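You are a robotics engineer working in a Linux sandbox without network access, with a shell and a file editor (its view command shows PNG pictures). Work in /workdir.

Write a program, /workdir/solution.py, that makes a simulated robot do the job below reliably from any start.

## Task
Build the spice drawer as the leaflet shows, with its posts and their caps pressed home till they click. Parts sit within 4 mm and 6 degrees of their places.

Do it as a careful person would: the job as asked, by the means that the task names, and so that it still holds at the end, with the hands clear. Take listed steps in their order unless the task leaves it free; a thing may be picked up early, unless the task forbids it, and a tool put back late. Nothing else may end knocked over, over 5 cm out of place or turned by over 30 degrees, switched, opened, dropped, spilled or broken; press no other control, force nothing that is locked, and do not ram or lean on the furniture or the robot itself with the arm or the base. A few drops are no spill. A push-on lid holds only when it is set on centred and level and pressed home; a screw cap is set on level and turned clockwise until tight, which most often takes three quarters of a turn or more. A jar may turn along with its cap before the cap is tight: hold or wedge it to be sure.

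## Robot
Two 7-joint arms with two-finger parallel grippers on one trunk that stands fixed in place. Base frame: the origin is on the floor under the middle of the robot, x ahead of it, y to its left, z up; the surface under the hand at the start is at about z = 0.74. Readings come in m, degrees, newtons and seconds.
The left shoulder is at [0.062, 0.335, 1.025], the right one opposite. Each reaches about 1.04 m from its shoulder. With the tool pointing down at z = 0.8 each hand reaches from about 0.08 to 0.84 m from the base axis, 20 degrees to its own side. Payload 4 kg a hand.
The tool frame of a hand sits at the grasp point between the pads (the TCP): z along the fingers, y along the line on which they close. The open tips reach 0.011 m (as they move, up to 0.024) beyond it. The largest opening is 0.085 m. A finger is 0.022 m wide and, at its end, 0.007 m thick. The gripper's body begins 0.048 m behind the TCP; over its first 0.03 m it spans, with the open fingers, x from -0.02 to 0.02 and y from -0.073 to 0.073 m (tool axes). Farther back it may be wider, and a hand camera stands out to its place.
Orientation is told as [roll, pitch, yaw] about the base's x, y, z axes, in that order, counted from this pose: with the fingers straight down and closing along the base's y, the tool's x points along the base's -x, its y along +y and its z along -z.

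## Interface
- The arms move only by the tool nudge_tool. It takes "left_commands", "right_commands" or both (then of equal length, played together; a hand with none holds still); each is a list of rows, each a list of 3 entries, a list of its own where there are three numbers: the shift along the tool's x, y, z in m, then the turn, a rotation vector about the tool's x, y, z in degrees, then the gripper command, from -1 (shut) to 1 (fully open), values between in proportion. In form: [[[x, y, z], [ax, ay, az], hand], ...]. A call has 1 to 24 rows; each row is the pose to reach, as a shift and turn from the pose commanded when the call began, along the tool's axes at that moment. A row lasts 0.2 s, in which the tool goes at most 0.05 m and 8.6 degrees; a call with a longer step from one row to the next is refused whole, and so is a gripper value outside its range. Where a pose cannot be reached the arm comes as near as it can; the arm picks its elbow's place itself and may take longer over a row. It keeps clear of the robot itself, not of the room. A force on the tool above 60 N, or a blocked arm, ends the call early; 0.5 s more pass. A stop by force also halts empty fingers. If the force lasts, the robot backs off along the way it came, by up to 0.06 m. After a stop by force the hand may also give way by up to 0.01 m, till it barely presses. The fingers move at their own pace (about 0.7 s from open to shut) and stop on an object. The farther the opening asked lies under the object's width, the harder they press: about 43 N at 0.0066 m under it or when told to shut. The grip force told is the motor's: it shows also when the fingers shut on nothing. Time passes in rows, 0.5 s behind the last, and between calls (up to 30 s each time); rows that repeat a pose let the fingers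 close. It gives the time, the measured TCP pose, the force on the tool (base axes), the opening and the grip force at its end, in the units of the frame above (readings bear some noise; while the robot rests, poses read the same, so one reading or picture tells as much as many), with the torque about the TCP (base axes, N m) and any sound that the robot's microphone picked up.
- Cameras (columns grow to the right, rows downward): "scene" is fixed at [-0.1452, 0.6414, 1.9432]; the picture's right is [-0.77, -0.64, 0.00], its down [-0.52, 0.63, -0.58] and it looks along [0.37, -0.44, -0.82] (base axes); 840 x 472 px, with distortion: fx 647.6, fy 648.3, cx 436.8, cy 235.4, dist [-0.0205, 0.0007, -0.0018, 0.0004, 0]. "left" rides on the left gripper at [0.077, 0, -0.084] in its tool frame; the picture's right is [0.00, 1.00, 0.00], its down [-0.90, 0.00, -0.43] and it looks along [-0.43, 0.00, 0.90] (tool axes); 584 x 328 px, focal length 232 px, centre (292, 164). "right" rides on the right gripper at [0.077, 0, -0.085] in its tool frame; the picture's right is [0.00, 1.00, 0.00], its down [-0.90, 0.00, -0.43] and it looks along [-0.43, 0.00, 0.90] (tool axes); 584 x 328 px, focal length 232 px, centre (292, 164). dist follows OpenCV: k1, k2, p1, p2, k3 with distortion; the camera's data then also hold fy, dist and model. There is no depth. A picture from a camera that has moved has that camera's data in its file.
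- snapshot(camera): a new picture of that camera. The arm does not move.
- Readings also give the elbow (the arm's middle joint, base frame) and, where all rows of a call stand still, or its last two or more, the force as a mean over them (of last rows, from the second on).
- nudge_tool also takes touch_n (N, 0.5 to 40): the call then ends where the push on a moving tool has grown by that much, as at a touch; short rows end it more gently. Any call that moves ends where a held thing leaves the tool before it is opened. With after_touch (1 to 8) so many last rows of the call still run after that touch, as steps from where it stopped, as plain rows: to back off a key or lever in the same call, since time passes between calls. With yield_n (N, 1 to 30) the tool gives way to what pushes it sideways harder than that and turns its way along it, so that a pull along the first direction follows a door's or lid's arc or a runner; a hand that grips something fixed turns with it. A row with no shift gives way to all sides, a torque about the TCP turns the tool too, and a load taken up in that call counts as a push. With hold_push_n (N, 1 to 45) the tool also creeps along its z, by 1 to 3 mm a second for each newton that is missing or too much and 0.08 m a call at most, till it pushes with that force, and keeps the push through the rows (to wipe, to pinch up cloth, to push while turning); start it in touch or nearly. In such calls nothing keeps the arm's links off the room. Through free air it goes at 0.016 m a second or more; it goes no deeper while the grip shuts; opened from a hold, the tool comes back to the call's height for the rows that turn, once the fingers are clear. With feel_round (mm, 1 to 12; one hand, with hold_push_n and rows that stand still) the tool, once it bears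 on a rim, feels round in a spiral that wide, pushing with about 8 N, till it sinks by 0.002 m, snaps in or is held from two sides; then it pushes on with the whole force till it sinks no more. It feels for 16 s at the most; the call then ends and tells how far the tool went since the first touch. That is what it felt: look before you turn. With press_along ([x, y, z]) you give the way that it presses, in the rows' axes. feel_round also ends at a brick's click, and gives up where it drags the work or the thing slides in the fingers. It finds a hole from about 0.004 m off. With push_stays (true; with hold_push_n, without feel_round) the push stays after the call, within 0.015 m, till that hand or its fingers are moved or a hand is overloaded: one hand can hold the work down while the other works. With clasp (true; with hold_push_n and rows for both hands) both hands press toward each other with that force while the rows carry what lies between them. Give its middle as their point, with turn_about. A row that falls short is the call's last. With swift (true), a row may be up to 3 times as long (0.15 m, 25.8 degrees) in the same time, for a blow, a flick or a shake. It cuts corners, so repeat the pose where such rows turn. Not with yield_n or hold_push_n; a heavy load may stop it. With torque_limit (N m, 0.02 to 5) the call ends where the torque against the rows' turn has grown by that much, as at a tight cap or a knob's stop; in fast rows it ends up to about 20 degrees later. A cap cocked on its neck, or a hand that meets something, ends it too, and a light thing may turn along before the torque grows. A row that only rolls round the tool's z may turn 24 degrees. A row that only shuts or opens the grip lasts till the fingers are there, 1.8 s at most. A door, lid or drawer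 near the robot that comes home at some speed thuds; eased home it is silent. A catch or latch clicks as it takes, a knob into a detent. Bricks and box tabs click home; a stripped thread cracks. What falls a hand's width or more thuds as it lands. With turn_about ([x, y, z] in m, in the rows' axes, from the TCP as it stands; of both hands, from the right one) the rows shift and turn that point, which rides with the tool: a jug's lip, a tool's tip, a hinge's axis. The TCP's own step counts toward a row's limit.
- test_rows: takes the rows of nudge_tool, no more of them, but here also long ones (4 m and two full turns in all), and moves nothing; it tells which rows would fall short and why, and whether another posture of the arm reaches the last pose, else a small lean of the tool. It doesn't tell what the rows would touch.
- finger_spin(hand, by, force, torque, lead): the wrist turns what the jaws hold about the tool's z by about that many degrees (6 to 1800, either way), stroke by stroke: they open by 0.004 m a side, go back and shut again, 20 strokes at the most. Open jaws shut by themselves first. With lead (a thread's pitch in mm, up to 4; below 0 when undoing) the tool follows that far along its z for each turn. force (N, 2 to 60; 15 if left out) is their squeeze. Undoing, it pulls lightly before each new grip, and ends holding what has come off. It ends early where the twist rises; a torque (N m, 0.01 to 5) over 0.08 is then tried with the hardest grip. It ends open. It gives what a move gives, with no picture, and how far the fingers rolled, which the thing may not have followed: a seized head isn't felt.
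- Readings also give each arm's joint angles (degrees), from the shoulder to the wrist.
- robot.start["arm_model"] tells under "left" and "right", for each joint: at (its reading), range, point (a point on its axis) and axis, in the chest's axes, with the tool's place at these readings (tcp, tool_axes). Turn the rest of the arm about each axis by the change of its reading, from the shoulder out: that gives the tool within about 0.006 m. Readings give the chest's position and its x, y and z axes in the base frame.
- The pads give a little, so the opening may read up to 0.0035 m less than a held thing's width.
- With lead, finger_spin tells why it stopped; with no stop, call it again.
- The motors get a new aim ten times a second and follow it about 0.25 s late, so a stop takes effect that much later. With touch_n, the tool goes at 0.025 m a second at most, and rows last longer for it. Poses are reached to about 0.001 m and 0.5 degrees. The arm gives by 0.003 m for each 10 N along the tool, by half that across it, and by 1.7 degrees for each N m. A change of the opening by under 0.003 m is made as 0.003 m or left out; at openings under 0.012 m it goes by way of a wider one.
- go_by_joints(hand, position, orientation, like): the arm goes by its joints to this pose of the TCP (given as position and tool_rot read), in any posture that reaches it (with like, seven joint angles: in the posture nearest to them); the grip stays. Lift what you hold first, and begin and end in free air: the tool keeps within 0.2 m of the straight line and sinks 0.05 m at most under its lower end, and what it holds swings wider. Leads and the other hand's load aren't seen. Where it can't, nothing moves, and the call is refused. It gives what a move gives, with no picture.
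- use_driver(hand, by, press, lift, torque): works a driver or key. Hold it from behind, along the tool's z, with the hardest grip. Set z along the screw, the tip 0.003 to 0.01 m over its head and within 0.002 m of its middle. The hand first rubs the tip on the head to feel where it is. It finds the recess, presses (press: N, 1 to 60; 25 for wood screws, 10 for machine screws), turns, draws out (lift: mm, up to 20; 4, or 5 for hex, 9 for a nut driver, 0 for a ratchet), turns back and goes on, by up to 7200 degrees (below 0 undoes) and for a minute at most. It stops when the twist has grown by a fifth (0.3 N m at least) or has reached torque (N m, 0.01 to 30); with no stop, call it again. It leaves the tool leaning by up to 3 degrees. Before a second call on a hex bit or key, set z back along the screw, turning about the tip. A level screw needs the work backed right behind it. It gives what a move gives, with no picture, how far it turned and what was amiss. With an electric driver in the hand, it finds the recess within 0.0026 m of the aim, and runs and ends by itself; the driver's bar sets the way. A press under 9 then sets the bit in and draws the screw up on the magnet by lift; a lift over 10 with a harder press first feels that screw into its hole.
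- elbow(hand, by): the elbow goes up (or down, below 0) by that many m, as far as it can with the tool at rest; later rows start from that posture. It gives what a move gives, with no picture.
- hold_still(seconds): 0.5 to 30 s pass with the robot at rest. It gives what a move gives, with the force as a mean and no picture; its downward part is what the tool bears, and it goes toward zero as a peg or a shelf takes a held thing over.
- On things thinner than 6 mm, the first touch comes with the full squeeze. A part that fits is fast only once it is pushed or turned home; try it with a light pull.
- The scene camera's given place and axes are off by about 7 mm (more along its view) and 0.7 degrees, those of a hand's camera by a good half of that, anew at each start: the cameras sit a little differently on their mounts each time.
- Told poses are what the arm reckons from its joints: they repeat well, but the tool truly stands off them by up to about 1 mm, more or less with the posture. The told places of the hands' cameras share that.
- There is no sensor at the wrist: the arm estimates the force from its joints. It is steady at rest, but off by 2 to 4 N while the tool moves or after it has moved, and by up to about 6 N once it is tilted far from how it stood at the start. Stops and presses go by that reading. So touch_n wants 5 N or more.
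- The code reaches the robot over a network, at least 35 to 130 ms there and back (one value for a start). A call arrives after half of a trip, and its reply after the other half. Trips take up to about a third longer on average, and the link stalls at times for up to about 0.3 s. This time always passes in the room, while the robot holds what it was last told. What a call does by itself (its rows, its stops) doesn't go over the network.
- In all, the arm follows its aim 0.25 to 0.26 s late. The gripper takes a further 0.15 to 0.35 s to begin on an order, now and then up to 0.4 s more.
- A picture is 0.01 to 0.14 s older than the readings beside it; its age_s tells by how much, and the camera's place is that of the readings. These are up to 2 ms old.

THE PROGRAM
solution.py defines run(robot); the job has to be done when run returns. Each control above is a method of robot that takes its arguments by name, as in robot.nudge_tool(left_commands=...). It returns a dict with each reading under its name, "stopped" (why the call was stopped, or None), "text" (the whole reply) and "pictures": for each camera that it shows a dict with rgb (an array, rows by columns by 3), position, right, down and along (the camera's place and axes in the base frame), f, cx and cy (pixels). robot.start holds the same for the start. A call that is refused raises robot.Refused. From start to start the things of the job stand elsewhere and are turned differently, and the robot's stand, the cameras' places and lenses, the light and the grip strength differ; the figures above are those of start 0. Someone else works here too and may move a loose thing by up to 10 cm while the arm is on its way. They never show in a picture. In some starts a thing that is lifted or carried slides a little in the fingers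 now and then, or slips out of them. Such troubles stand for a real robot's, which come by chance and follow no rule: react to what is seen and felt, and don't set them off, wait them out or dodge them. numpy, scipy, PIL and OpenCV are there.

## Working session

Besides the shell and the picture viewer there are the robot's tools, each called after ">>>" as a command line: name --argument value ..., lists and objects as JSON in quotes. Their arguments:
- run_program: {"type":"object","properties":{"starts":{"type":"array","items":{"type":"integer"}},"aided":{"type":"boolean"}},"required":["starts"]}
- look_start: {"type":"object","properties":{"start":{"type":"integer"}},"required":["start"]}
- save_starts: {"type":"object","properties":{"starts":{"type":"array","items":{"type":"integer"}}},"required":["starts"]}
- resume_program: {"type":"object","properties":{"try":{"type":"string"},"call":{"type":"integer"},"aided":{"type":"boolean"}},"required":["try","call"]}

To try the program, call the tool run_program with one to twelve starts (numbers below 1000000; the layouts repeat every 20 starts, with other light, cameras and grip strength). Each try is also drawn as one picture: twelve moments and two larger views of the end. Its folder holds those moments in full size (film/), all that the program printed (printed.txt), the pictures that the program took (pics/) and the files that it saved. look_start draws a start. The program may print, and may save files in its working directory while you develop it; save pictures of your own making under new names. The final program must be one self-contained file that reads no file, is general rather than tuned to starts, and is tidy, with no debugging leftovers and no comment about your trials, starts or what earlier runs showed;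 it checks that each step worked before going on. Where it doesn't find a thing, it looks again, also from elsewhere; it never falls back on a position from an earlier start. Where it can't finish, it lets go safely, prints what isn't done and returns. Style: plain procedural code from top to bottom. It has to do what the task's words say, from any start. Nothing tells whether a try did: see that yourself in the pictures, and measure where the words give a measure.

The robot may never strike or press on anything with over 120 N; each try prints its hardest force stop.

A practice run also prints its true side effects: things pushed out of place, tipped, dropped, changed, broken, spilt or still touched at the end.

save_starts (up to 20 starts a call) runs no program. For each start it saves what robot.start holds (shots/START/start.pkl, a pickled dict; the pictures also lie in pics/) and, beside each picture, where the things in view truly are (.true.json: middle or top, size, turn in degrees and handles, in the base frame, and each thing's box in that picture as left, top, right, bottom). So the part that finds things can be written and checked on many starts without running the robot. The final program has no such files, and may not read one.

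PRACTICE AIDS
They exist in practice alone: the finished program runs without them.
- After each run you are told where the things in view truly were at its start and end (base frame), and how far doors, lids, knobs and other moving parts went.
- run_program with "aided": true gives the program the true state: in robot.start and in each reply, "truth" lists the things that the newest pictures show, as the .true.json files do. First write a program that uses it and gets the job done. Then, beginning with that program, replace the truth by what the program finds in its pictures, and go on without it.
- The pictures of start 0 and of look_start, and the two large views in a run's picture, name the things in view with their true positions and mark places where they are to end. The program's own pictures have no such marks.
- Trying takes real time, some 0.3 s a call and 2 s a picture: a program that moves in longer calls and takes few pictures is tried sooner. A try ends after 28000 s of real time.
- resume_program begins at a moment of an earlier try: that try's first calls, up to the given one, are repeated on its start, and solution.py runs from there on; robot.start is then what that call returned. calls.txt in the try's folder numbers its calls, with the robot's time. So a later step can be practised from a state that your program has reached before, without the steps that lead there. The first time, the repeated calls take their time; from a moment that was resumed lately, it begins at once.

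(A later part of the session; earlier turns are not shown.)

```bash
cd /workdir; wc -l src/*.py dbg.py; cat src/a_models.py src/b_arm.py
```

```text
  201 src/a_models.py
  160 src/b_arm.py
  198 src/c_vision.py
  229 src/d_finding.py
  244 src/e_planning.py
  229 src/f_handling.py
   79 src/g_main.py
   22 dbg.py
 1362 total
"""Build the spice drawer of the leaflet.

Both hand cameras are calibrated on the drawer's bottom, the parts are found by fitting
their edges to the pictures, and each part is looked at again before it is gripped, in the
fingers, and in its place. Poses are 4x4 matrices in the base frame, in metres.
"""
from itertools import product
from types import SimpleNamespace

import cv2
import numpy as np
from scipy.spatial.transform import Rotation

MM = 0.001
HANDS = ("left", "right")
OTHER = {"left": "right", "right": "left"}
SIDE = {"left": 1, "right": -1}

world = SimpleNamespace()  # all that is known about the robot and the table; filled by run


# ---------------------------------------------------------------- poses


def pose(position=(0, 0, 0), turn=(0, 0, 0)):
    """A pose from a position and a rotation vector in degrees."""
    result = np.eye(4)
    result[:3, :3] = Rotation.from_rotvec(np.array(turn, float), degrees=True).as_matrix()
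    result[:3, 3] = position
    return result


def flat_pose(x, y, z, yaw=0.0):
    return pose((x, y, z), (0, 0, yaw))


def tool_pose(position, heading, tilt):
    """The camera sits on the side of heading; the fingers lean that way by tilt."""
    result = pose(position, (0, 0, heading)) @ pose(turn=(0, -tilt, 0))
    return result @ np.diag([1.0, -1.0, -1.0, 1.0])


def shifted(start, shift):
    result = start.copy()
    result[:3, 3] += shift
    return result


def raised(start, height):
    return shifted(start, (0, 0, height))


def inverse(of):
    return np.linalg.inv(of)


def transform(by, points):
    return points @ by[:3, :3].T + by[:3, 3]


def turn_of(matrix):
    return Rotation.from_matrix(matrix[:3, :3]).as_rotvec(degrees=True)


def yaw_of(matrix):
    return np.degrees(np.arctan2(matrix[1, 0], matrix[0, 0]))


def heading_of(tool):
    return np.degrees(np.arctan2(tool[0, 1], -tool[1, 1]))


def gap_between(first, second):
    """Distance and angle between two poses."""
    step = inverse(first) @ second
    return np.linalg.norm(step[:3, 3]), np.linalg.norm(turn_of(step))


# ---------------------------------------------------------------- shapes
# A shape is a set of boxes (low corner, high corner) and points along its edges. A part's
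# frame has x along its length and z up, with the origin in the middle of its seat.


def box(x, y, z):
    """A box from three spans in mm; a single number is a half width."""
    spans = [(-span, span) if np.isscalar(span) else sorted(span) for span in (x, y, z)]
    return np.array(spans, float).T * MM


def box_distance(points, boxes):
    """Signed distance of each point to each box."""
    beyond = np.maximum(boxes[:, 0] - points[:, None], points[:, None] - boxes[:, 1])
    return np.linalg.norm(np.maximum(beyond, 0), axis=2) + np.minimum(beyond.max(axis=2), 0)


def box_edges(boxes, count):
    """Points on all edges of the boxes, and the edges' directions."""
    points, directions = [], []
    for corners, axis, first, second in product(boxes, range(3), (0, 1), (0, 1)):
        shares = count(corners[1, axis] - corners[0, axis])
        line = np.empty((len(shares), 3))
        line[:, axis] = corners[0, axis] + shares * (corners[1, axis] - corners[0, axis])
        line[:, axis - 1] = corners[first, axis - 1]
        line[:, axis - 2] = corners[second, axis - 2]
        points.append(line)
        directions.append(np.tile(np.eye(3)[axis], (len(line), 1)))
    return np.vstack(points), np.vstack(directions)


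def shares_for_seeing(length):
    count = int(np.ceil(1.2 * np.sqrt(length / MM))) * (length > 2 * MM)
    return (np.arange(count) + 1) / (count + 1)


def shares_for_touching(length):
    return np.linspace(0, 1, int(length / (5 * MM)) + 2)


def make_shape(boxes, hull=None, holes=()):
    """The boxes give edges and hide things; the hull is what can be hit."""
    solid = np.array(boxes)
    points, directions = box_edges(solid, shares_for_seeing)
    across = np.roll(directions, 1, axis=1), np.roll(directions, 2, axis=1)
    filled = sum(box_distance(points + 0.2 * MM * (a * across[0] + b * across[1]), solid).min(1) < 0
                 for a, b in product((-1, 1), repeat=2))
    points, directions = points[filled == 1], directions[filled == 1]
    if holes:
        rims, rim_directions = box_edges(holes, shares_for_seeing)
        top = rims[:, 2] > -0.1 * MM
        points = np.vstack([points, rims[top]])
        directions = np.vstack([directions, rim_directions[top]])
    hull = solid if hull is None else np.array(hull)
    return SimpleNamespace(boxes=solid, points=points, directions=directions, hull=hull,
                           outline=box_edges(hull, shares_for_touching)[0],
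                           low=hull[:, 0].min(0), high=hull[:, 1].max(0))


HOLE_X, HOLE_Y, PITCH = 136, 86, 65
CORNERS = list(product((-1, 1), repeat=2))
RIBS = [box((x + 3 * side, x + 7.5 * side), (3, 8), (0, 61))
        for x in (-PITCH, 0, PITCH) for side in (-1, 1)]
RIB_HULLS = [box((x - 10, x + 10), (3, 8), (0, 62)) for x in (-PITCH, 0, PITCH)]
LONG_WALL = box(130, 3, (0, 66))
HANDLE = box(38, (-23, -3), (32, 42))

SHAPES = {
    "bottom": make_shape(
        [box(152, 102, (-16, 0))],
        holes=[box((a * HOLE_X - 6.35, a * HOLE_X + 6.35), (b * HOLE_Y - 6.35, b * HOLE_Y + 6.35),
                   (-14, 0)) for a, b in CORNERS]),
    "post": make_shape(
        [box((3.6 * a, 12 * a), (3.6 * b, 12 * b), (0, 90.5)) for a, b in CORNERS]
        + [box((4.9 * a, 10.7 * a), (4.9 * b, 10.7 * b), (90.5, 92)) for a, b in CORNERS]
        + [box(6, 6, (-11, 0)), box(2.8, 2.8, (0, 92))],
        hull=[box(12, 12, (0, 92)), box(6, 6, (-12, 0))]),
    "front": make_shape([LONG_WALL, *RIBS], hull=[LONG_WALL, *RIB_HULLS, HANDLE]),
    "back": make_shape([LONG_WALL, *RIBS], hull=[LONG_WALL, *RIB_HULLS]),
    "side": make_shape([box(80, 3, (0, 66))]),
    "short divider": make_shape(
        [box((3, 82), 2.5, (0, 58)), box((-82, -3), 2.5, (0, 58)), box(3, 2.5, (0, 29))],
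        hull=[box(82, 2.5, (0, 58))]),
    "long divider": make_shape(
        [box(131.5, 2.5, (29, 58))]
        + [box((a * start, a * end), 2.5, (0, 29))
           for a in (-1, 1) for start, end in ((3, PITCH - 3), (PITCH + 3, 131.5))],
        hull=[box(131.5, 2.5, (0, 58))]),
    "long rail": make_shape(
        [box(122, 7, (0, 14)), box((122, 130), 3, (0, 14)), box((-130, -122), 3, (0, 14))]),
    "short rail": make_shape(
        [box(72, 7, (0, 14)), box((72, 80), 3, (0, 14)), box((-80, -72), 3, (0, 14))]),
    "cap": make_shape([box(15.35, 15.35, (0, 14))]),
}

FINGER_HALF_WIDTH = 11 * MM
CAMERA_IN_TOOL = np.array([77, 0, -85]) * MM
CAMERA_VIEW = np.array([-0.43, 0, 0.903])


def finger_reach(opening):
    """How far the finger tips reach beyond the TCP."""
    return np.sqrt((57 * MM) ** 2 - (opening / 2 - 5.5 * MM) ** 2) - 32.7 * MM


def hand_boxes(opening):
    """The hand in its tool frame; the first two boxes are the pads."""
    half, tip = opening / 2 / MM, finger_reach(opening) / MM
    fingers = [(11, half, half + 7, tip, tip - 38),
               (12, half + 2, half + 13, tip - 6, tip - 38),
               (18, half, half + 31, tip - 39, tip - 58),
               (20, 0.3 * half + 2, 0.7 * half + 46, tip - 56, tip - 75),
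               (20, 0, 0.3 * half + 63, tip - 72, -100)]
    return np.array(
        [box(width, (side * inner, side * outer), (low, high))
         for width, inner, outer, low, high in fingers for side in (-1, 1)]
        + [box(20, 42, (-100, -48)), box(39, 42, (-200, -98)), box((-61, -30), 18, (-119, -79)),
           box((58, 108), 22, (-116, -80)), box((30, 100), 46, (-170, -105)),
           box(55, 55, (-330, -200))])


def debug(*what):
    print("%6.1f" % world.reading["time"], *(each if isinstance(each, (str, bool)) else np.round(each, 3) for each in what))


# ---------------------------------------------------------------- the arms

TOOL_AT_ZERO = np.diag([-1.0, 1.0, -1.0])
JOINT_SIGNS = {"left": np.array([-1, 1, 1, 1, 1, 1, 1]), "right": np.array([1, 1, -1, 1, -1, 1, -1])}
JOINT_LOW = np.array([-150, 5, -150, 10, -150, 15, -162])
JOINT_HIGH = np.array([150, 115, 150, 141, 150, 112, 162])
SWIVELS = np.arange(-20, 81, 10)
WIDE_OPEN = 85 * MM
SHUT = 0.0


class Trouble(Exception):
    """A step did not go as planned; the caller looks again and tries anew."""


def take_reply(reply):
    world.reading = reply
    world.clicked = world.clicked or any(
        "heard" in line and ("snap" in line or "click" in line) for line in reply["text"].split("\n"))
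    return reply


def measured(hand):
    result = np.eye(4)
    turn = Rotation.from_euler("xyz", world.reading[hand + "_tool_rot"], degrees=True)
    result[:3, :3] = turn.as_matrix() @ TOOL_AT_ZERO
    result[:3, 3] = world.reading[hand + "_position"]
    return result


def opening_of(hand):
    return world.reading[hand + "_gripper_width"]


def force_on(hand):
    return np.array(world.reading[hand + "_force"])


def arm_geometry(start, hand):
    """Shoulder, and the lengths of upper arm, forearm and hand."""
    model = start["arm_model"][hand]
    points = np.array([*model["point"], model["tcp"]])
    shoulder = np.array(start["chest position"]) + [points[0, 0], points[0, 1], points[1, 2]]
    return shoulder, np.linalg.norm(points[[3, 5, 7]] - points[[1, 3, 5]], axis=1)


def postures(hand, tool):
    """Joint angles for a tool pose at several places of the elbow, and how strained each is."""
    shoulder, (upper, fore, palm) = world.arms[hand]
    axis = tool[:3, 3] - palm * tool[:3, 2] - shoulder
    span = np.linalg.norm(axis)
    if not 0.26 < span < upper + fore - 0.006:
        return np.zeros((1, 7)), np.array([np.inf])
    axis /= span
    along = (upper ** 2 - fore ** 2 + span ** 2) / (2 * span)
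    up = np.array([0, 0, 1]) - axis * axis[2]
    up /= np.linalg.norm(up)
    swivel = np.radians(SWIVELS)[:, None]
    elbow = along * axis + np.sqrt(upper ** 2 - along ** 2) * (
        np.cos(swivel) * up + np.sin(swivel) * np.cross(up, axis) * SIDE[hand])
    links = elbow / upper, (span * axis - elbow) / fore
    hinge = np.cross(*links)
    hinge /= np.linalg.norm(hinge, axis=1, keepdims=True)
    frames = [np.stack([np.cross(hinge, link), hinge, link], axis=2) for link in links]
    wrist = frames[1].transpose(0, 2, 1) @ tool[:3, :3] @ np.diag([-1, -1, 1])
    bend = np.degrees(np.arccos((links[0] * links[1]).sum(1)))
    joints = np.column_stack([ball_angles(frames[0]), bend, ball_angles(wrist)])
    excess = np.maximum(JOINT_LOW - joints, joints - JOINT_HIGH)
    strain = ((SWIVELS - 25) / 60) ** 2 + ((np.maximum(excess + 20, 0) / 20) ** 2).sum(1)
    return joints * JOINT_SIGNS[hand], np.where(excess.max(1) > 0, np.inf, strain)


def ball_angles(frames):
    """The z-y-z angles of rotation matrices."""
    return np.degrees(np.column_stack([np.arctan2(frames[:, 1, 2], frames[:, 0, 2]),
                                       np.arccos(np.clip(frames[:, 2, 2], -1, 1)),
                                       np.arctan2(frames[:, 2, 1], -frames[:, 2, 0])]))


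def strain_at(hand, tool):
    return postures(hand, tool)[1].min()


def follow(hand, path, touch=None):
    """Run the tool through these poses. Tells whether it went all the way."""
    grip = float(np.clip(2 * world.asked[hand] / WIDE_OPEN - 1, -1, 1))
    options = {"touch_n": touch} if touch else {}
    for first in range(0, len(path), 24):
        start, poses = world.aim[hand], path[first:first + 24]
        steps = [inverse(start) @ goal for goal in poses]
        rows = [[step[:3, 3].tolist(), turn_of(step).tolist(), grip] for step in steps]
        reply = take_reply(world.robot.nudge_tool(**{hand + "_commands": rows}, **options))
        if "on the row's line" in (reply["stopped"] or ""):
            line = poses[-1][:3, 3] - start[:3, 3]
            share = (measured(hand)[:3, 3] - start[:3, 3]) @ line / max(line @ line, 1e-12)
            world.aim[hand] = shifted(poses[-1], (share - 1) * line)
            return False
        if reply["stopped"] or "out of reach" in reply["text"]:
            world.aim[hand] = measured(hand)
            return False
        world.aim[hand] = poses[-1]
    return True


def line_to(start, goal, step):
    distance, angle = gap_between(start, goal)
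    count = max(1, int(np.ceil(max(distance / step, angle / 7.5))))
    turn = turn_of(inverse(start) @ goal)
    return [shifted(start @ pose(turn=turn * share), (goal[:3, 3] - start[:3, 3]) * share)
            for share in np.arange(1, count + 1) / count]


def move(hand, goal, step=0.035, touch=None):
    return follow(hand, line_to(world.aim[hand], goal, step), touch)


def set_fingers(hand, opening):
    world.asked[hand] = opening
    follow(hand, [world.aim[hand]])


def go_by_joints(hand, goal, joints):
    turn = Rotation.from_matrix(goal[:3, :3] @ TOOL_AT_ZERO).as_euler("xyz", degrees=True)
    try:
        reply = take_reply(world.robot.go_by_joints(
            hand=hand, position=goal[:3, 3].tolist(), orientation=turn.tolist(), like=joints.tolist()))
    except world.robot.Refused:
        return False
    world.aim[hand] = measured(hand) if reply["stopped"] else goal
    return not reply["stopped"]


def route(hand, start, goal):
    """Even steps from start to goal, turning the way round that suits the arm best."""
    turn = (heading_of(goal) - heading_of(start)) % 360
    routes = []
    for swing in (turn, turn - 360):
        lean = turn_of(inverse(start) @ pose(turn=(0, 0, -swing)) @ goal)
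        shift = goal[:3, 3] - start[:3, 3]
        count = int(max(np.linalg.norm(shift) / 0.2, abs(swing) / 40, np.linalg.norm(lean) / 40)) + 1
        steps = [pose(turn=(0, 0, swing * share)) @ start @ pose(turn=lean * share)
                 for share in np.arange(1, count + 1) / count]
        for index, step in enumerate(steps, 1):
            step[:3, 3] = start[:3, 3] + shift * index / count
        strains = np.minimum([strain_at(hand, step) for step in steps], 20)
        routes.append((strains.max() + abs(swing) / 360, steps))
    return min(routes, key=lambda entry: entry[0])[1]


def travel(hand, goal):
    """Go through free air, in a good posture all the way."""
    for step in route(hand, world.aim[hand], goal):
        joints, strains = postures(hand, step)
        if np.isfinite(strains.min()) and not go_by_joints(hand, step, joints[strains.argmin()]):
            if world.reading["stopped"]:
                raise Trouble(world.reading["stopped"])
    if gap_between(world.aim[hand], goal)[0] > MM and not move(hand, goal):
        raise Trouble("a place is out of reach")
```

```bash
cd /workdir; cat src/c_vision.py src/d_finding.py
```

```text
# ---------------------------------------------------------------- pictures


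def edge_field(rgb):
    """For each pixel, an edge's normal as (cos, sin) of twice its angle, scaled by its clarity."""
    smooth = cv2.GaussianBlur(np.log(rgb + 25), (0, 0), 0.7)
    across = cv2.Sobel(smooth, cv2.CV_32F, 1, 0) / 8
    down = cv2.Sobel(smooth, cv2.CV_32F, 0, 1) / 8
    xx, xy, yy = (across * across).sum(2), (across * down).sum(2), (down * down).sum(2)
    floor = max(10 * np.median(xx + yy), 0.025 ** 2)
    return np.dstack([xx - yy, 2 * xy]) / (xx + yy + floor)[..., None]


def make_view(hand, picture):
    told = np.eye(4)
    axes = np.column_stack([picture["right"], picture["down"], picture["along"]])
    told[:3, :3], told[:3, 3] = Rotation.from_matrix(axes).as_matrix(), picture["position"]
    rgb = np.asarray(picture["rgb"], np.float32)
    return SimpleNamespace(
        hand=hand, told=told, focal=picture["f"], centre=np.array([picture["cx"], picture["cy"]]) - 0.5,
        rgb=rgb, edges=edge_field(rgb), tool=measured(hand),
        hands=[(measured(each), hand_boxes(opening_of(each))[:11 if each == hand else None])
               for each in HANDS])


def take_view(hand):
    return make_view(hand, world.robot.snapshot(camera=hand)["pictures"][hand])


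def camera_of(view):
    return view.told @ world.camera_fix[view.hand]


def project(view, points):
    """Pixels of points, and their depths."""
    local = transform(inverse(camera_of(view)), points)
    depth = np.maximum(local[:, 2], MM)
    return local[:, :2] / depth[:, None] * view.focal + view.centre, depth


def sample(image, pixels, interpolation=cv2.INTER_LINEAR):
    return cv2.remap(image, pixels.astype(np.float32), None, interpolation)


def in_picture(view, pixels, margin=3):
    height, width = view.rgb.shape[:2]
    return ((pixels > margin) & (pixels < [width - 1 - margin, height - 1 - margin])).all(-1)


def hidden(view, points, blockers):
    """Which points lie behind one of the blockers (pose, boxes) or behind a hand."""
    result = np.zeros(len(points), bool)
    for place, boxes in [*blockers, *view.hands]:
        into = inverse(place)
        start = transform(into, points)
        ray = transform(into, camera_of(view)[:3, 3]) - start + 1e-9
        low = (boxes[:, 0] + 0.1 * MM - start[:, None]) / ray[:, None]
        high = (boxes[:, 1] - 0.1 * MM - start[:, None]) / ray[:, None]
        enter, leave = np.minimum(low, high).max(2), np.maximum(low, high).min(2)
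        result |= ((enter < leave) & (leave > 0.004) & (enter < 1)).any(1)
    return result


def visible_edges(view, bodies, blockers):
    """The edge points of the bodies (shape, pose) that the view shows, with their directions."""
    points = np.vstack([transform(place, shape.points) for shape, place in bodies])
    directions = np.vstack([shape.directions @ place[:3, :3].T for shape, place in bodies])
    rays = points - camera_of(view)[:3, 3]
    rays /= np.linalg.norm(rays, axis=1, keepdims=True)
    pixels, depth = project(view, points)
    keep = in_picture(view, pixels) & (depth > 0.02) & (np.abs((rays * directions).sum(1)) < 0.985)
    points, directions = points[keep], directions[keep]
    keep = ~hidden(view, points, [*blockers, *((place, shape.boxes) for shape, place in bodies)])
    return points[keep], directions[keep]


def edge_geometry(view, points, directions, frame):
    """Pixels and normals of edge points, and how the pixels follow a small move of the frame."""
    pixels, depth = project(view, points)
    axes = camera_of(view)[:3, :3].T
    slope = (pixels - view.centre) / view.focal
    follow_point = (axes[:2] - slope[:, :, None] * axes[2]) * (view.focal / depth)[:, None, None]
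    tangents = np.einsum("nij,nj->ni", follow_point, directions)
    tangents /= np.linalg.norm(tangents, axis=1, keepdims=True)
    by_shift = follow_point @ frame[:3, :3]
    by_turn = np.cross(transform(inverse(frame), points)[:, None], by_shift) * np.pi / 180
    return pixels, tangents[:, ::-1] * [1, -1], np.concatenate([by_shift, by_turn], axis=2)


def edge_support(view, pixels, normals):
    """How clearly the picture has an edge with that normal there, from -1 to 1."""
    field = sample(view.edges, pixels)
    return (field[..., 0] * (normals[:, 0] ** 2 - normals[:, 1] ** 2)
            + field[..., 1] * 2 * normals[:, 0] * normals[:, 1])


def edge_offsets(view, pixels, normals, radius):
    """How far along its normal the nearest clear edge lies from each pixel, and a weight."""
    steps = np.arange(-radius - 1, radius + 1.01, 0.5)
    line = pixels[:, None] + steps[:, None] * normals[:, None]
    tangents = (normals[:, ::-1] * [1, -1])[:, None]
    profile = sum(sample(view.rgb, line + side * tangents, cv2.INTER_CUBIC) for side in (-1, 0, 1))
    slope = np.linalg.norm(profile[:, 2:] - profile[:, :-2], axis=2)
    before, here, after = slope[:, :-2], slope[:, 1:-1], slope[:, 2:]
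    support = edge_support(view, line[:, 2:-2].transpose(1, 0, 2), normals).T
    merit = (here >= before) & (here >= after)
    merit = merit * np.maximum(support, 0) * np.exp(-0.5 * (steps[2:-2] / radius) ** 2) * here ** 0.5
    rows, best = np.arange(len(pixels)), merit.argmax(1)
    before, here, after = before[rows, best], here[rows, best], after[rows, best]
    offsets = steps[2:-2][best] + 0.25 * (before - after) / np.minimum(before - 2 * here + after, -1e-6)
    return np.clip(offsets, -radius, radius), np.maximum(support[rows, best], 0) * (merit[rows, best] > 0)


def moved_by(frame, step):
    """The motion in the base frame that moves frame by step (shift and turn along its axes)."""
    return frame @ pose(step[:3], step[3:]) @ inverse(frame)


def sweep(bodies, frame, views, blockers, spans):
    """The step of the frame, within the spans, that puts most edge points on edges."""
    seen = [(view, *visible_edges(view, bodies, blockers)) for view in views]
    seen = [(view, *edge_geometry(view, points, directions, frame))
            for view, points, directions in seen if len(points)]
    if not seen:
        return np.zeros(6)
    pace = np.sqrt(np.vstack([(jacobian ** 2).sum(1) for *_, jacobian in seen]).mean(0))
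    counts = np.ceil(np.array(spans) * pace / 1.2)
    while np.prod(2 * counts + 1) > 12000:
        counts = np.ceil(counts * 0.9 - 0.3 * (counts > 1))
    axes = [np.linspace(-span, span, int(2 * count + 1)) for span, count in zip(spans, counts)]
    steps = np.stack(np.meshgrid(*axes), axis=-1).reshape(-1, 6).astype(np.float32)
    total = 0
    for view, pixels, normals, jacobian in seen:
        shifts = (steps @ jacobian.reshape(-1, 6).T.astype(np.float32)).reshape(len(steps), -1, 2)
        total = total + edge_support(view, shifts + pixels.astype(np.float32), normals).sum(1)
    remoteness = ((steps / np.maximum(spans, 1e-9)) ** 2).sum(1)
    return steps[np.argmax(total * (1 - 0.02 * remoteness))].astype(float)


def fit(bodies, frame, views, blockers, spans, spread):
    """Move the bodies together so that their edges match the views.

    The frame is first searched within the spans, then refined in all six directions, held
    by spread. Returns the motion, the share of edge points on edges, their number, and the
    uncertainty left in each direction.
    """
    first = sweep(bodies, frame, views, blockers, spans) if any(spans) else np.zeros(6)
    motion = moved_by(frame, first)
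    bodies, frame = [(shape, motion @ place) for shape, place in bodies], motion @ frame
    seen = [(view, *visible_edges(view, bodies, blockers)) for view in views]
    seen = [entry for entry in seen if len(entry[1])]
    if not seen:
        return SimpleNamespace(motion=motion, share=0.0, count=0, doubt=np.array(spread))
    stiffness, step = np.diag(1 / np.array(spread) ** 2), np.zeros(6)
    for radius in (2.5, 2, 1.5, 1.5, 1.5):
        matrix, vector, hits, now = stiffness.copy(), -stiffness @ step, [], moved_by(frame, step)
        for view, points, directions in seen:
            pixels, normals, jacobian = edge_geometry(
                view, transform(now, points), directions @ now[:3, :3].T, now @ frame)
            offsets, weights = edge_offsets(view, pixels, normals, radius)
            hits.append((weights > 0.25) & (np.abs(offsets) < 0.9))
            weights = weights / (1 + (offsets / (0.35 * radius)) ** 2)
            rows = np.einsum("ni,nij->nj", normals, jacobian)
            matrix += rows.T @ (rows * weights[:, None])
            vector += rows.T @ (offsets * weights)
        step = step + np.linalg.solve(matrix, vector)
    hits = np.concatenate(hits)
    return SimpleNamespace(motion=moved_by(frame, step) @ motion, share=hits.mean(), count=len(hits),
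                           doubt=np.sqrt(np.diag(np.linalg.inv(matrix))))


def fit_camera(hand, views, bottom):
    """Find how the camera sits on its mount, together with the pose of the bottom it sees."""
    shape = SHAPES["bottom"]
    stiffness = np.diag(1 / np.array([6 * MM] * 3 + [0.7] * 3 + [0.05, 0.05, 1e-6, 1e-3, 1e-3, 10]) ** 2)
    for radius in (10, 8, 6, 4, 3, 2, 1.5, 1.5, 1.5):
        fix = world.camera_fix[hand]
        matrix, hits = stiffness.copy(), []
        vector = -stiffness @ np.concatenate([fix[:3, 3], turn_of(fix), np.zeros(6)])
        for view in views:
            points, directions = visible_edges(view, [(shape, bottom)], [])
            top = transform(inverse(bottom), points)[:, 2] > -0.1 * MM
            if not top.any():
                continue
            pixels, normals, by_bottom = edge_geometry(view, points[top], directions[top], bottom)
            by_camera = -edge_geometry(view, points[top], directions[top], camera_of(view))[2]
            offsets, weights = edge_offsets(view, pixels, normals, radius)
            hits.append((weights > 0.25) & (np.abs(offsets) < 0.6))
            weights = weights / (1 + (offsets / (0.3 * radius)) ** 2)
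            rows = np.einsum("ni,nij->nj", normals, np.concatenate([by_camera, by_bottom], axis=2))
            matrix += rows.T @ (rows * weights[:, None])
            vector += rows.T @ (offsets * weights)
        step = np.linalg.solve(matrix, vector)
        world.camera_fix[hand] = fix @ pose(step[:3], step[3:6])
        bottom = bottom @ pose(step[6:9], step[9:])
    return bottom, np.concatenate(hits).mean() if hits else 0.0


# ---------------------------------------------------------------- finding the parts

TABLE_Z, MAT_Z, RACK_Z = 0.740, 0.743, 0.744
CELL = 2 * MM
COUNTS = {"post": 4, "front": 1, "back": 1, "long divider": 1, "side": 2, "short divider": 3,
          "long rail": 2, "short rail": 2, "cap": 4}
COLOURS = {  # against the white of the bottom: log of brightness, log of red over blue
    "bottom": (0, 0), "post": (-0.3, -0.05), "front": (-0.5, -0.3), "back": (-0.55, 0.72),
    "side": (-0.55, 0.72), "short divider": (-1.05, 0.5), "long divider": (-1.05, 0.5),
    "long rail": (0, -0.05), "short rail": (0, -0.05), "cap": (-1.3, -0.1), "table": (-0.3, 0.3)}


def new_part(kind, place):
    return SimpleNamespace(kind=kind, shape=SHAPES[kind], place=place, built=False)


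def blockers_but(*parts):
    return [(part.place, part.shape.boxes) for part in world.parts
            if not any(part is other for other in parts)]


def likeness(kind, colours, tolerance=0.6):
    logs = np.log(colours + 0.02)
    brightness, warmth = COLOURS[kind]
    return np.exp(-0.5 * ((logs.mean(-1) - brightness) / tolerance) ** 2
                  - 0.5 * ((logs[..., 0] - logs[..., 2] - warmth) / 0.18) ** 2)


def top_view(views, height, region):
    """The views laid onto a level plane: their mean edge field and colour, and their weight."""
    size = np.round((region[1] - region[0]) / (4 * CELL)).astype(int)
    coarse = np.stack(np.meshgrid(*map(np.arange, size)), axis=-1).reshape(-1, 2) * 4 + 1.5
    coarse = np.column_stack([coarse * CELL + region[0], np.full(len(coarse), height)])
    plane = np.array([[CELL, 0, region[0, 0]], [0, CELL, region[0, 1]], [0, 0, height], [0, 0, 1]])
    total = np.zeros((*4 * size[::-1], 6), np.float32)
    for view in views:
        camera = camera_of(view)
        pixels, depth = project(view, coarse)
        weight = 0.027 * (camera[2, 3] - height) / np.linalg.norm(coarse - camera[:3, 3], axis=1) ** 4
        near = in_picture(view, pixels, 8) & (depth > 0.02) & (weight > 0.08)
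        if not near.any():
            continue
        near[near] = ~hidden(view, coarse[near], blockers_but())
        weight = (np.minimum(weight, 1) * near).reshape(size[::-1]).astype(np.float32)
        weight = cv2.resize(cv2.erode(weight, np.ones((2, 2))), None, fx=4, fy=4)[..., None]
        lens = np.diag([view.focal, view.focal, 1.0])
        lens[:2, 2] = view.centre
        flat = cv2.warpPerspective(view.rgb, lens @ inverse(camera)[:3] @ plane, tuple(4 * size),
                                   flags=cv2.INTER_LINEAR | cv2.WARP_INVERSE_MAP)
        total += weight * np.dstack([edge_field(flat), flat / world.white[view.hand], 0 * weight + 1])
    weight = total[..., 5:]
    return total[..., :2] / (weight + 0.2), total[..., 2:5] / (weight + 1e-6), weight[..., 0]


def likely_places(kind, rest, views, region):
    """Where the top of a part that rests this way shows its outline and colour, best first."""
    shape = SHAPES[kind]
    points, directions = transform(rest, shape.points), shape.directions @ rest[:3, :3].T
    level = np.abs(directions[:, 2]) < 0.1
    level &= points[:, 2] > points[level, 2].max() - MM
    edges, colours, _ = top_view(views, points[level, 2].max(), region)
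    rim, slants = points[level, :2], np.arctan2(directions[level, 1], directions[level, 0])
    middle, half = rim.mean(0), np.ptp(rim, axis=0) / 2
    face = middle + (rim - middle) * np.where(half < 4 * MM, 0, 0.7)
    outermost = np.abs(rim - middle) > half - MM
    around = (rim + 6 * MM * np.sign(rim - middle) * outermost)[outermost.any(1)]
    radius = int(np.linalg.norm(around, axis=1).max() / CELL) + 2
    maps = np.pad(np.dstack([edges, likeness(kind, colours)]), [(radius, radius)] * 2 + [(0, 0)])
    best = np.zeros(edges.shape[:2], np.float32)
    best_yaw = best.copy()
    for yaw in np.arange(0, np.pi, min(2 / radius, 0.15)):
        into_cells = np.array([[np.cos(yaw), np.sin(yaw)], [-np.sin(yaw), np.cos(yaw)]]) / CELL
        template = np.zeros((2 * radius + 1, 2 * radius + 1, 3), np.float32)
        for spots, channel, values in ((rim, 0, -np.cos(2 * (slants + yaw))),
                                       (rim, 1, -np.sin(2 * (slants + yaw))),
                                       (face, 2, 0.7), (around, 2, -0.35)):
            columns, rows = np.round(spots @ into_cells + radius).astype(int).T
            np.add.at(template, (rows, columns, channel), values / len(spots))
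        score = cv2.matchTemplate(maps, template, cv2.TM_CCORR)
        best_yaw[score > best], best = yaw, np.maximum(best, score)
    places = []
    while best.max() > 0.4 and len(places) < 16:
        row, column = np.unravel_index(best.argmax(), best.shape)
        cell, yaw = np.array([column, row]), best_yaw[row, column]
        places.append((best.max(), flat_pose(*region[0] + cell * CELL, 0, np.degrees(yaw)) @ rest))
        reach = 0.6 * radius * np.array([np.cos(yaw), np.sin(yaw)])
        cv2.line(best, np.int32(cell - reach), np.int32(cell + reach), 0, 12)
    return places


def nearest_views(views, point, count=8):
    views = [view for view in views if in_picture(view, project(view, point[None])[0], -40)[0]]
    return sorted(views, key=lambda view: np.linalg.norm(view.told[:3, 3] - point))[:count]


def refit(part, views, spans):
    """Correct a loose part's pose; spans are along it, across it, up, and about the vertical."""
    middle = transform(part.place, (part.shape.low + part.shape.high) / 2)
    radius = np.linalg.norm(part.shape.high - part.shape.low) / 2
    frame = flat_pose(*middle, yaw_of(part.place))
    result = fit([(part.shape, part.place)], frame, nearest_views(views, middle), blockers_but(part),
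                 [*spans[:3], 0, 0, np.degrees(spans[3] / radius)], [3 * MM, 3 * MM, MM if spans[2] else 1e-5, 0.01, 0.01, 3])
    result.place = result.motion @ part.place
    return result


def overlaps(part, other):
    points = transform(inverse(other.place) @ part.place, part.shape.outline)
    return (box_distance(points, other.shape.hull + [[-2 * MM], [2 * MM]]).min(1) < 0).mean() > 0.1


def find_parts(kind, count, views, region, rests, floors):
    """Add up to so many parts of a kind to the known ones, and tell which."""
    places = [entry for rest in rests for entry in likely_places(kind, rest, views, region)]
    found = []
    for score, place in sorted(places, key=lambda entry: -entry[0]):
        if len(found) == count:
            break
        if any(overlaps(new_part(kind, place), other) for other in world.parts):
            continue
        turns = (0, 180) if kind in ("front", "back") else (0,)
        fits = [refit(new_part(kind, place @ pose(turn=(0, 0, turn))), views, np.array([6, 2, 3, 2]) * MM)
                for turn in turns]
        best = max(fits, key=lambda result: result.share)
        debug(kind, score, best.share, best.count, best.place[:3, 3], yaw_of(best.place))
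        if best.share > 0.45:
            low = transform(best.place, SHAPES[kind].outline)[:, 2].min()
            floor = min(floors, key=lambda height: abs(height - low))
            found.append(new_part(kind, raised(best.place, floor - low)))
            world.parts.append(found[-1])
    return found


def upright(kind):
    """How a part stands at the start: rails and caps on the table, the others in racks."""
    floor = TABLE_Z if kind in ("long rail", "short rail", "cap") else MAT_Z
    return pose((0, 0, floor - SHAPES[kind].low[2]))


def region_round(point, reach):
    return np.array([point[:2] - reach, point[:2] + reach])


def looking_at(point, distance, heading, tilt):
    """The tool pose whose camera looks at the point."""
    tool = tool_pose((0, 0, 0), heading, tilt)
    return shifted(tool, point - tool[:3, :3] @ (CAMERA_IN_TOOL + distance * CAMERA_VIEW))


def look_from(hand, tool):
    """Take a view from this pose, or from as near to it as the arm reaches with ease."""
    for _ in range(15):
        if strain_at(hand, tool) < 3:
            break
        way = world.arms[hand][0] + [0.35, 0, 0] - tool[:3, 3]
        tool = shifted(tool, 0.02 * way * [1, 1, 0] / np.linalg.norm(way[:2]))
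    travel(hand, tool)
    return take_view(hand)


def go_to_rest(hand):
    travel(hand, tool_pose((0.33, 0.5 * SIDE[hand], 1.08), -110 * SIDE[hand], 0))


def find_bottom(hand):
    for x, y in (0.58, 0), (0.5, 0.15), (0.5, -0.15), (0.68, -0.1), (0.68, 0.1):
        point = np.array([x, y, TABLE_Z])
        view = look_from(hand, looking_at(point, 0.4, -90 * SIDE[hand], 25))
        for score, place in likely_places("bottom", upright("bottom"), [view], region_round(point, 0.36))[:1]:
            debug("bottom", score, place[:3, 3], yaw_of(place))
            if score > 0.7:
                return place, view
    raise Trouble("the drawer's bottom is not in sight")


def white_of(views, bottom):
    spots = transform(bottom, np.array([[0.06 * a, 0.04 * b, 0] for a, b in CORNERS]))
    return np.median([sample(view.rgb, project(view, spots)[0][None]) for view in views], axis=(0, 1, 2))


def survey(hand):
    """Look at the bottom from all round and over the hand's half of the table; calibrate."""
    bottom, view = find_bottom(hand)
    middle, side, views = bottom[:3, 3], SIDE[hand], [view]
    for distance, heading, tilt in (0.3, 130, 0), (0.3, 180, 0), (0.36, 90, 45), (0.3, 40, 10), (
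            0.32, 0, 45), (0.25, -20, 20):
        views.append(look_from(hand, looking_at(middle, distance, -heading * side, tilt)))
    for x, y in [(0.12, y) for y in (0.05, 0.2, 0.35, 0.5)] + [(-0.15, y) for y in (0.5, 0.35, 0.2, 0.05)]:
        views.append(look_from(hand, looking_at(middle + [x, y * side, 0], 0.35, -30 * side, 25)))
    go_to_rest(hand)
    bottom = fit_camera(hand, views[:7], bottom)[0]
    bottom, share = fit_camera(hand, views, bottom)
    world.white[hand] = white_of(views[:7], bottom)
    debug(hand, share, bottom[:3, 3], yaw_of(bottom), world.camera_fix[hand][:3, 3] * 1e3)
    return bottom, views


def map_table(views, region):
    """Find the bare stretches of the table, and the leaflet that leans behind the bottom."""
    colours, weight = top_view(views, TABLE_Z, region)[1:]
    logs = np.log(cv2.GaussianBlur(colours, (0, 0), 1) + 0.02)
    rough = np.linalg.norm(cv2.morphologyEx(logs, cv2.MORPH_GRADIENT, np.ones((3, 3))), axis=2) > 0.2
    bare = (likeness("table", colours, 1.5) > 0.5) & ~rough & (weight > 0.2)
    specks = cv2.connectedComponentsWithStats(np.uint8(~bare))
    bare |= specks[2][specks[1], cv2.CC_STAT_AREA] < 60
    world.room = cv2.distanceTransform(np.pad(np.uint8(bare), 1), cv2.DIST_L2, 5)[1:-1, 1:-1] * CELL
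    world.region = region

    paper = np.uint8((likeness("bottom", colours, 1.5) > 0.5) & (weight > 0.1))
    bottom = world.parts[0]
    outline = np.int32((transform(bottom.place, bottom.shape.outline)[:, :2] - region[0]) / CELL)
    cv2.fillConvexPoly(paper, cv2.convexHull(outline), 0)
    paper[:, :int(outline[:, 0].mean())] = 0
    paper = cv2.morphologyEx(paper, cv2.MORPH_OPEN, np.ones((11, 11)))
    rows = np.flatnonzero(paper.any(1))
    if len(rows) < 50:
        return
    edge = np.column_stack([paper[rows].argmax(1), rows]) * CELL + region[0]
    quarter = len(edge) // 4
    steps = edge[quarter:] - edge[:-quarter]
    frame = flat_pose(0, 0, TABLE_Z, -np.degrees(np.median(np.arctan2(steps[:, 0], steps[:, 1]))))
    edge = edge @ frame[:2, :2]
    foot = np.median(edge[:, 0])
    along = edge[np.abs(edge[:, 0] - foot) < 12 * MM, 1]
    up, along = (each.ravel() for each in np.meshgrid(
        np.arange(0, 0.32, 0.012), np.arange(along.min() - 0.01, along.max() + 0.02, 0.012)))
    world.fixed.append(transform(frame, np.column_stack([foot + 0.45 * up, along, 0.008 + 0.9 * up])))
```

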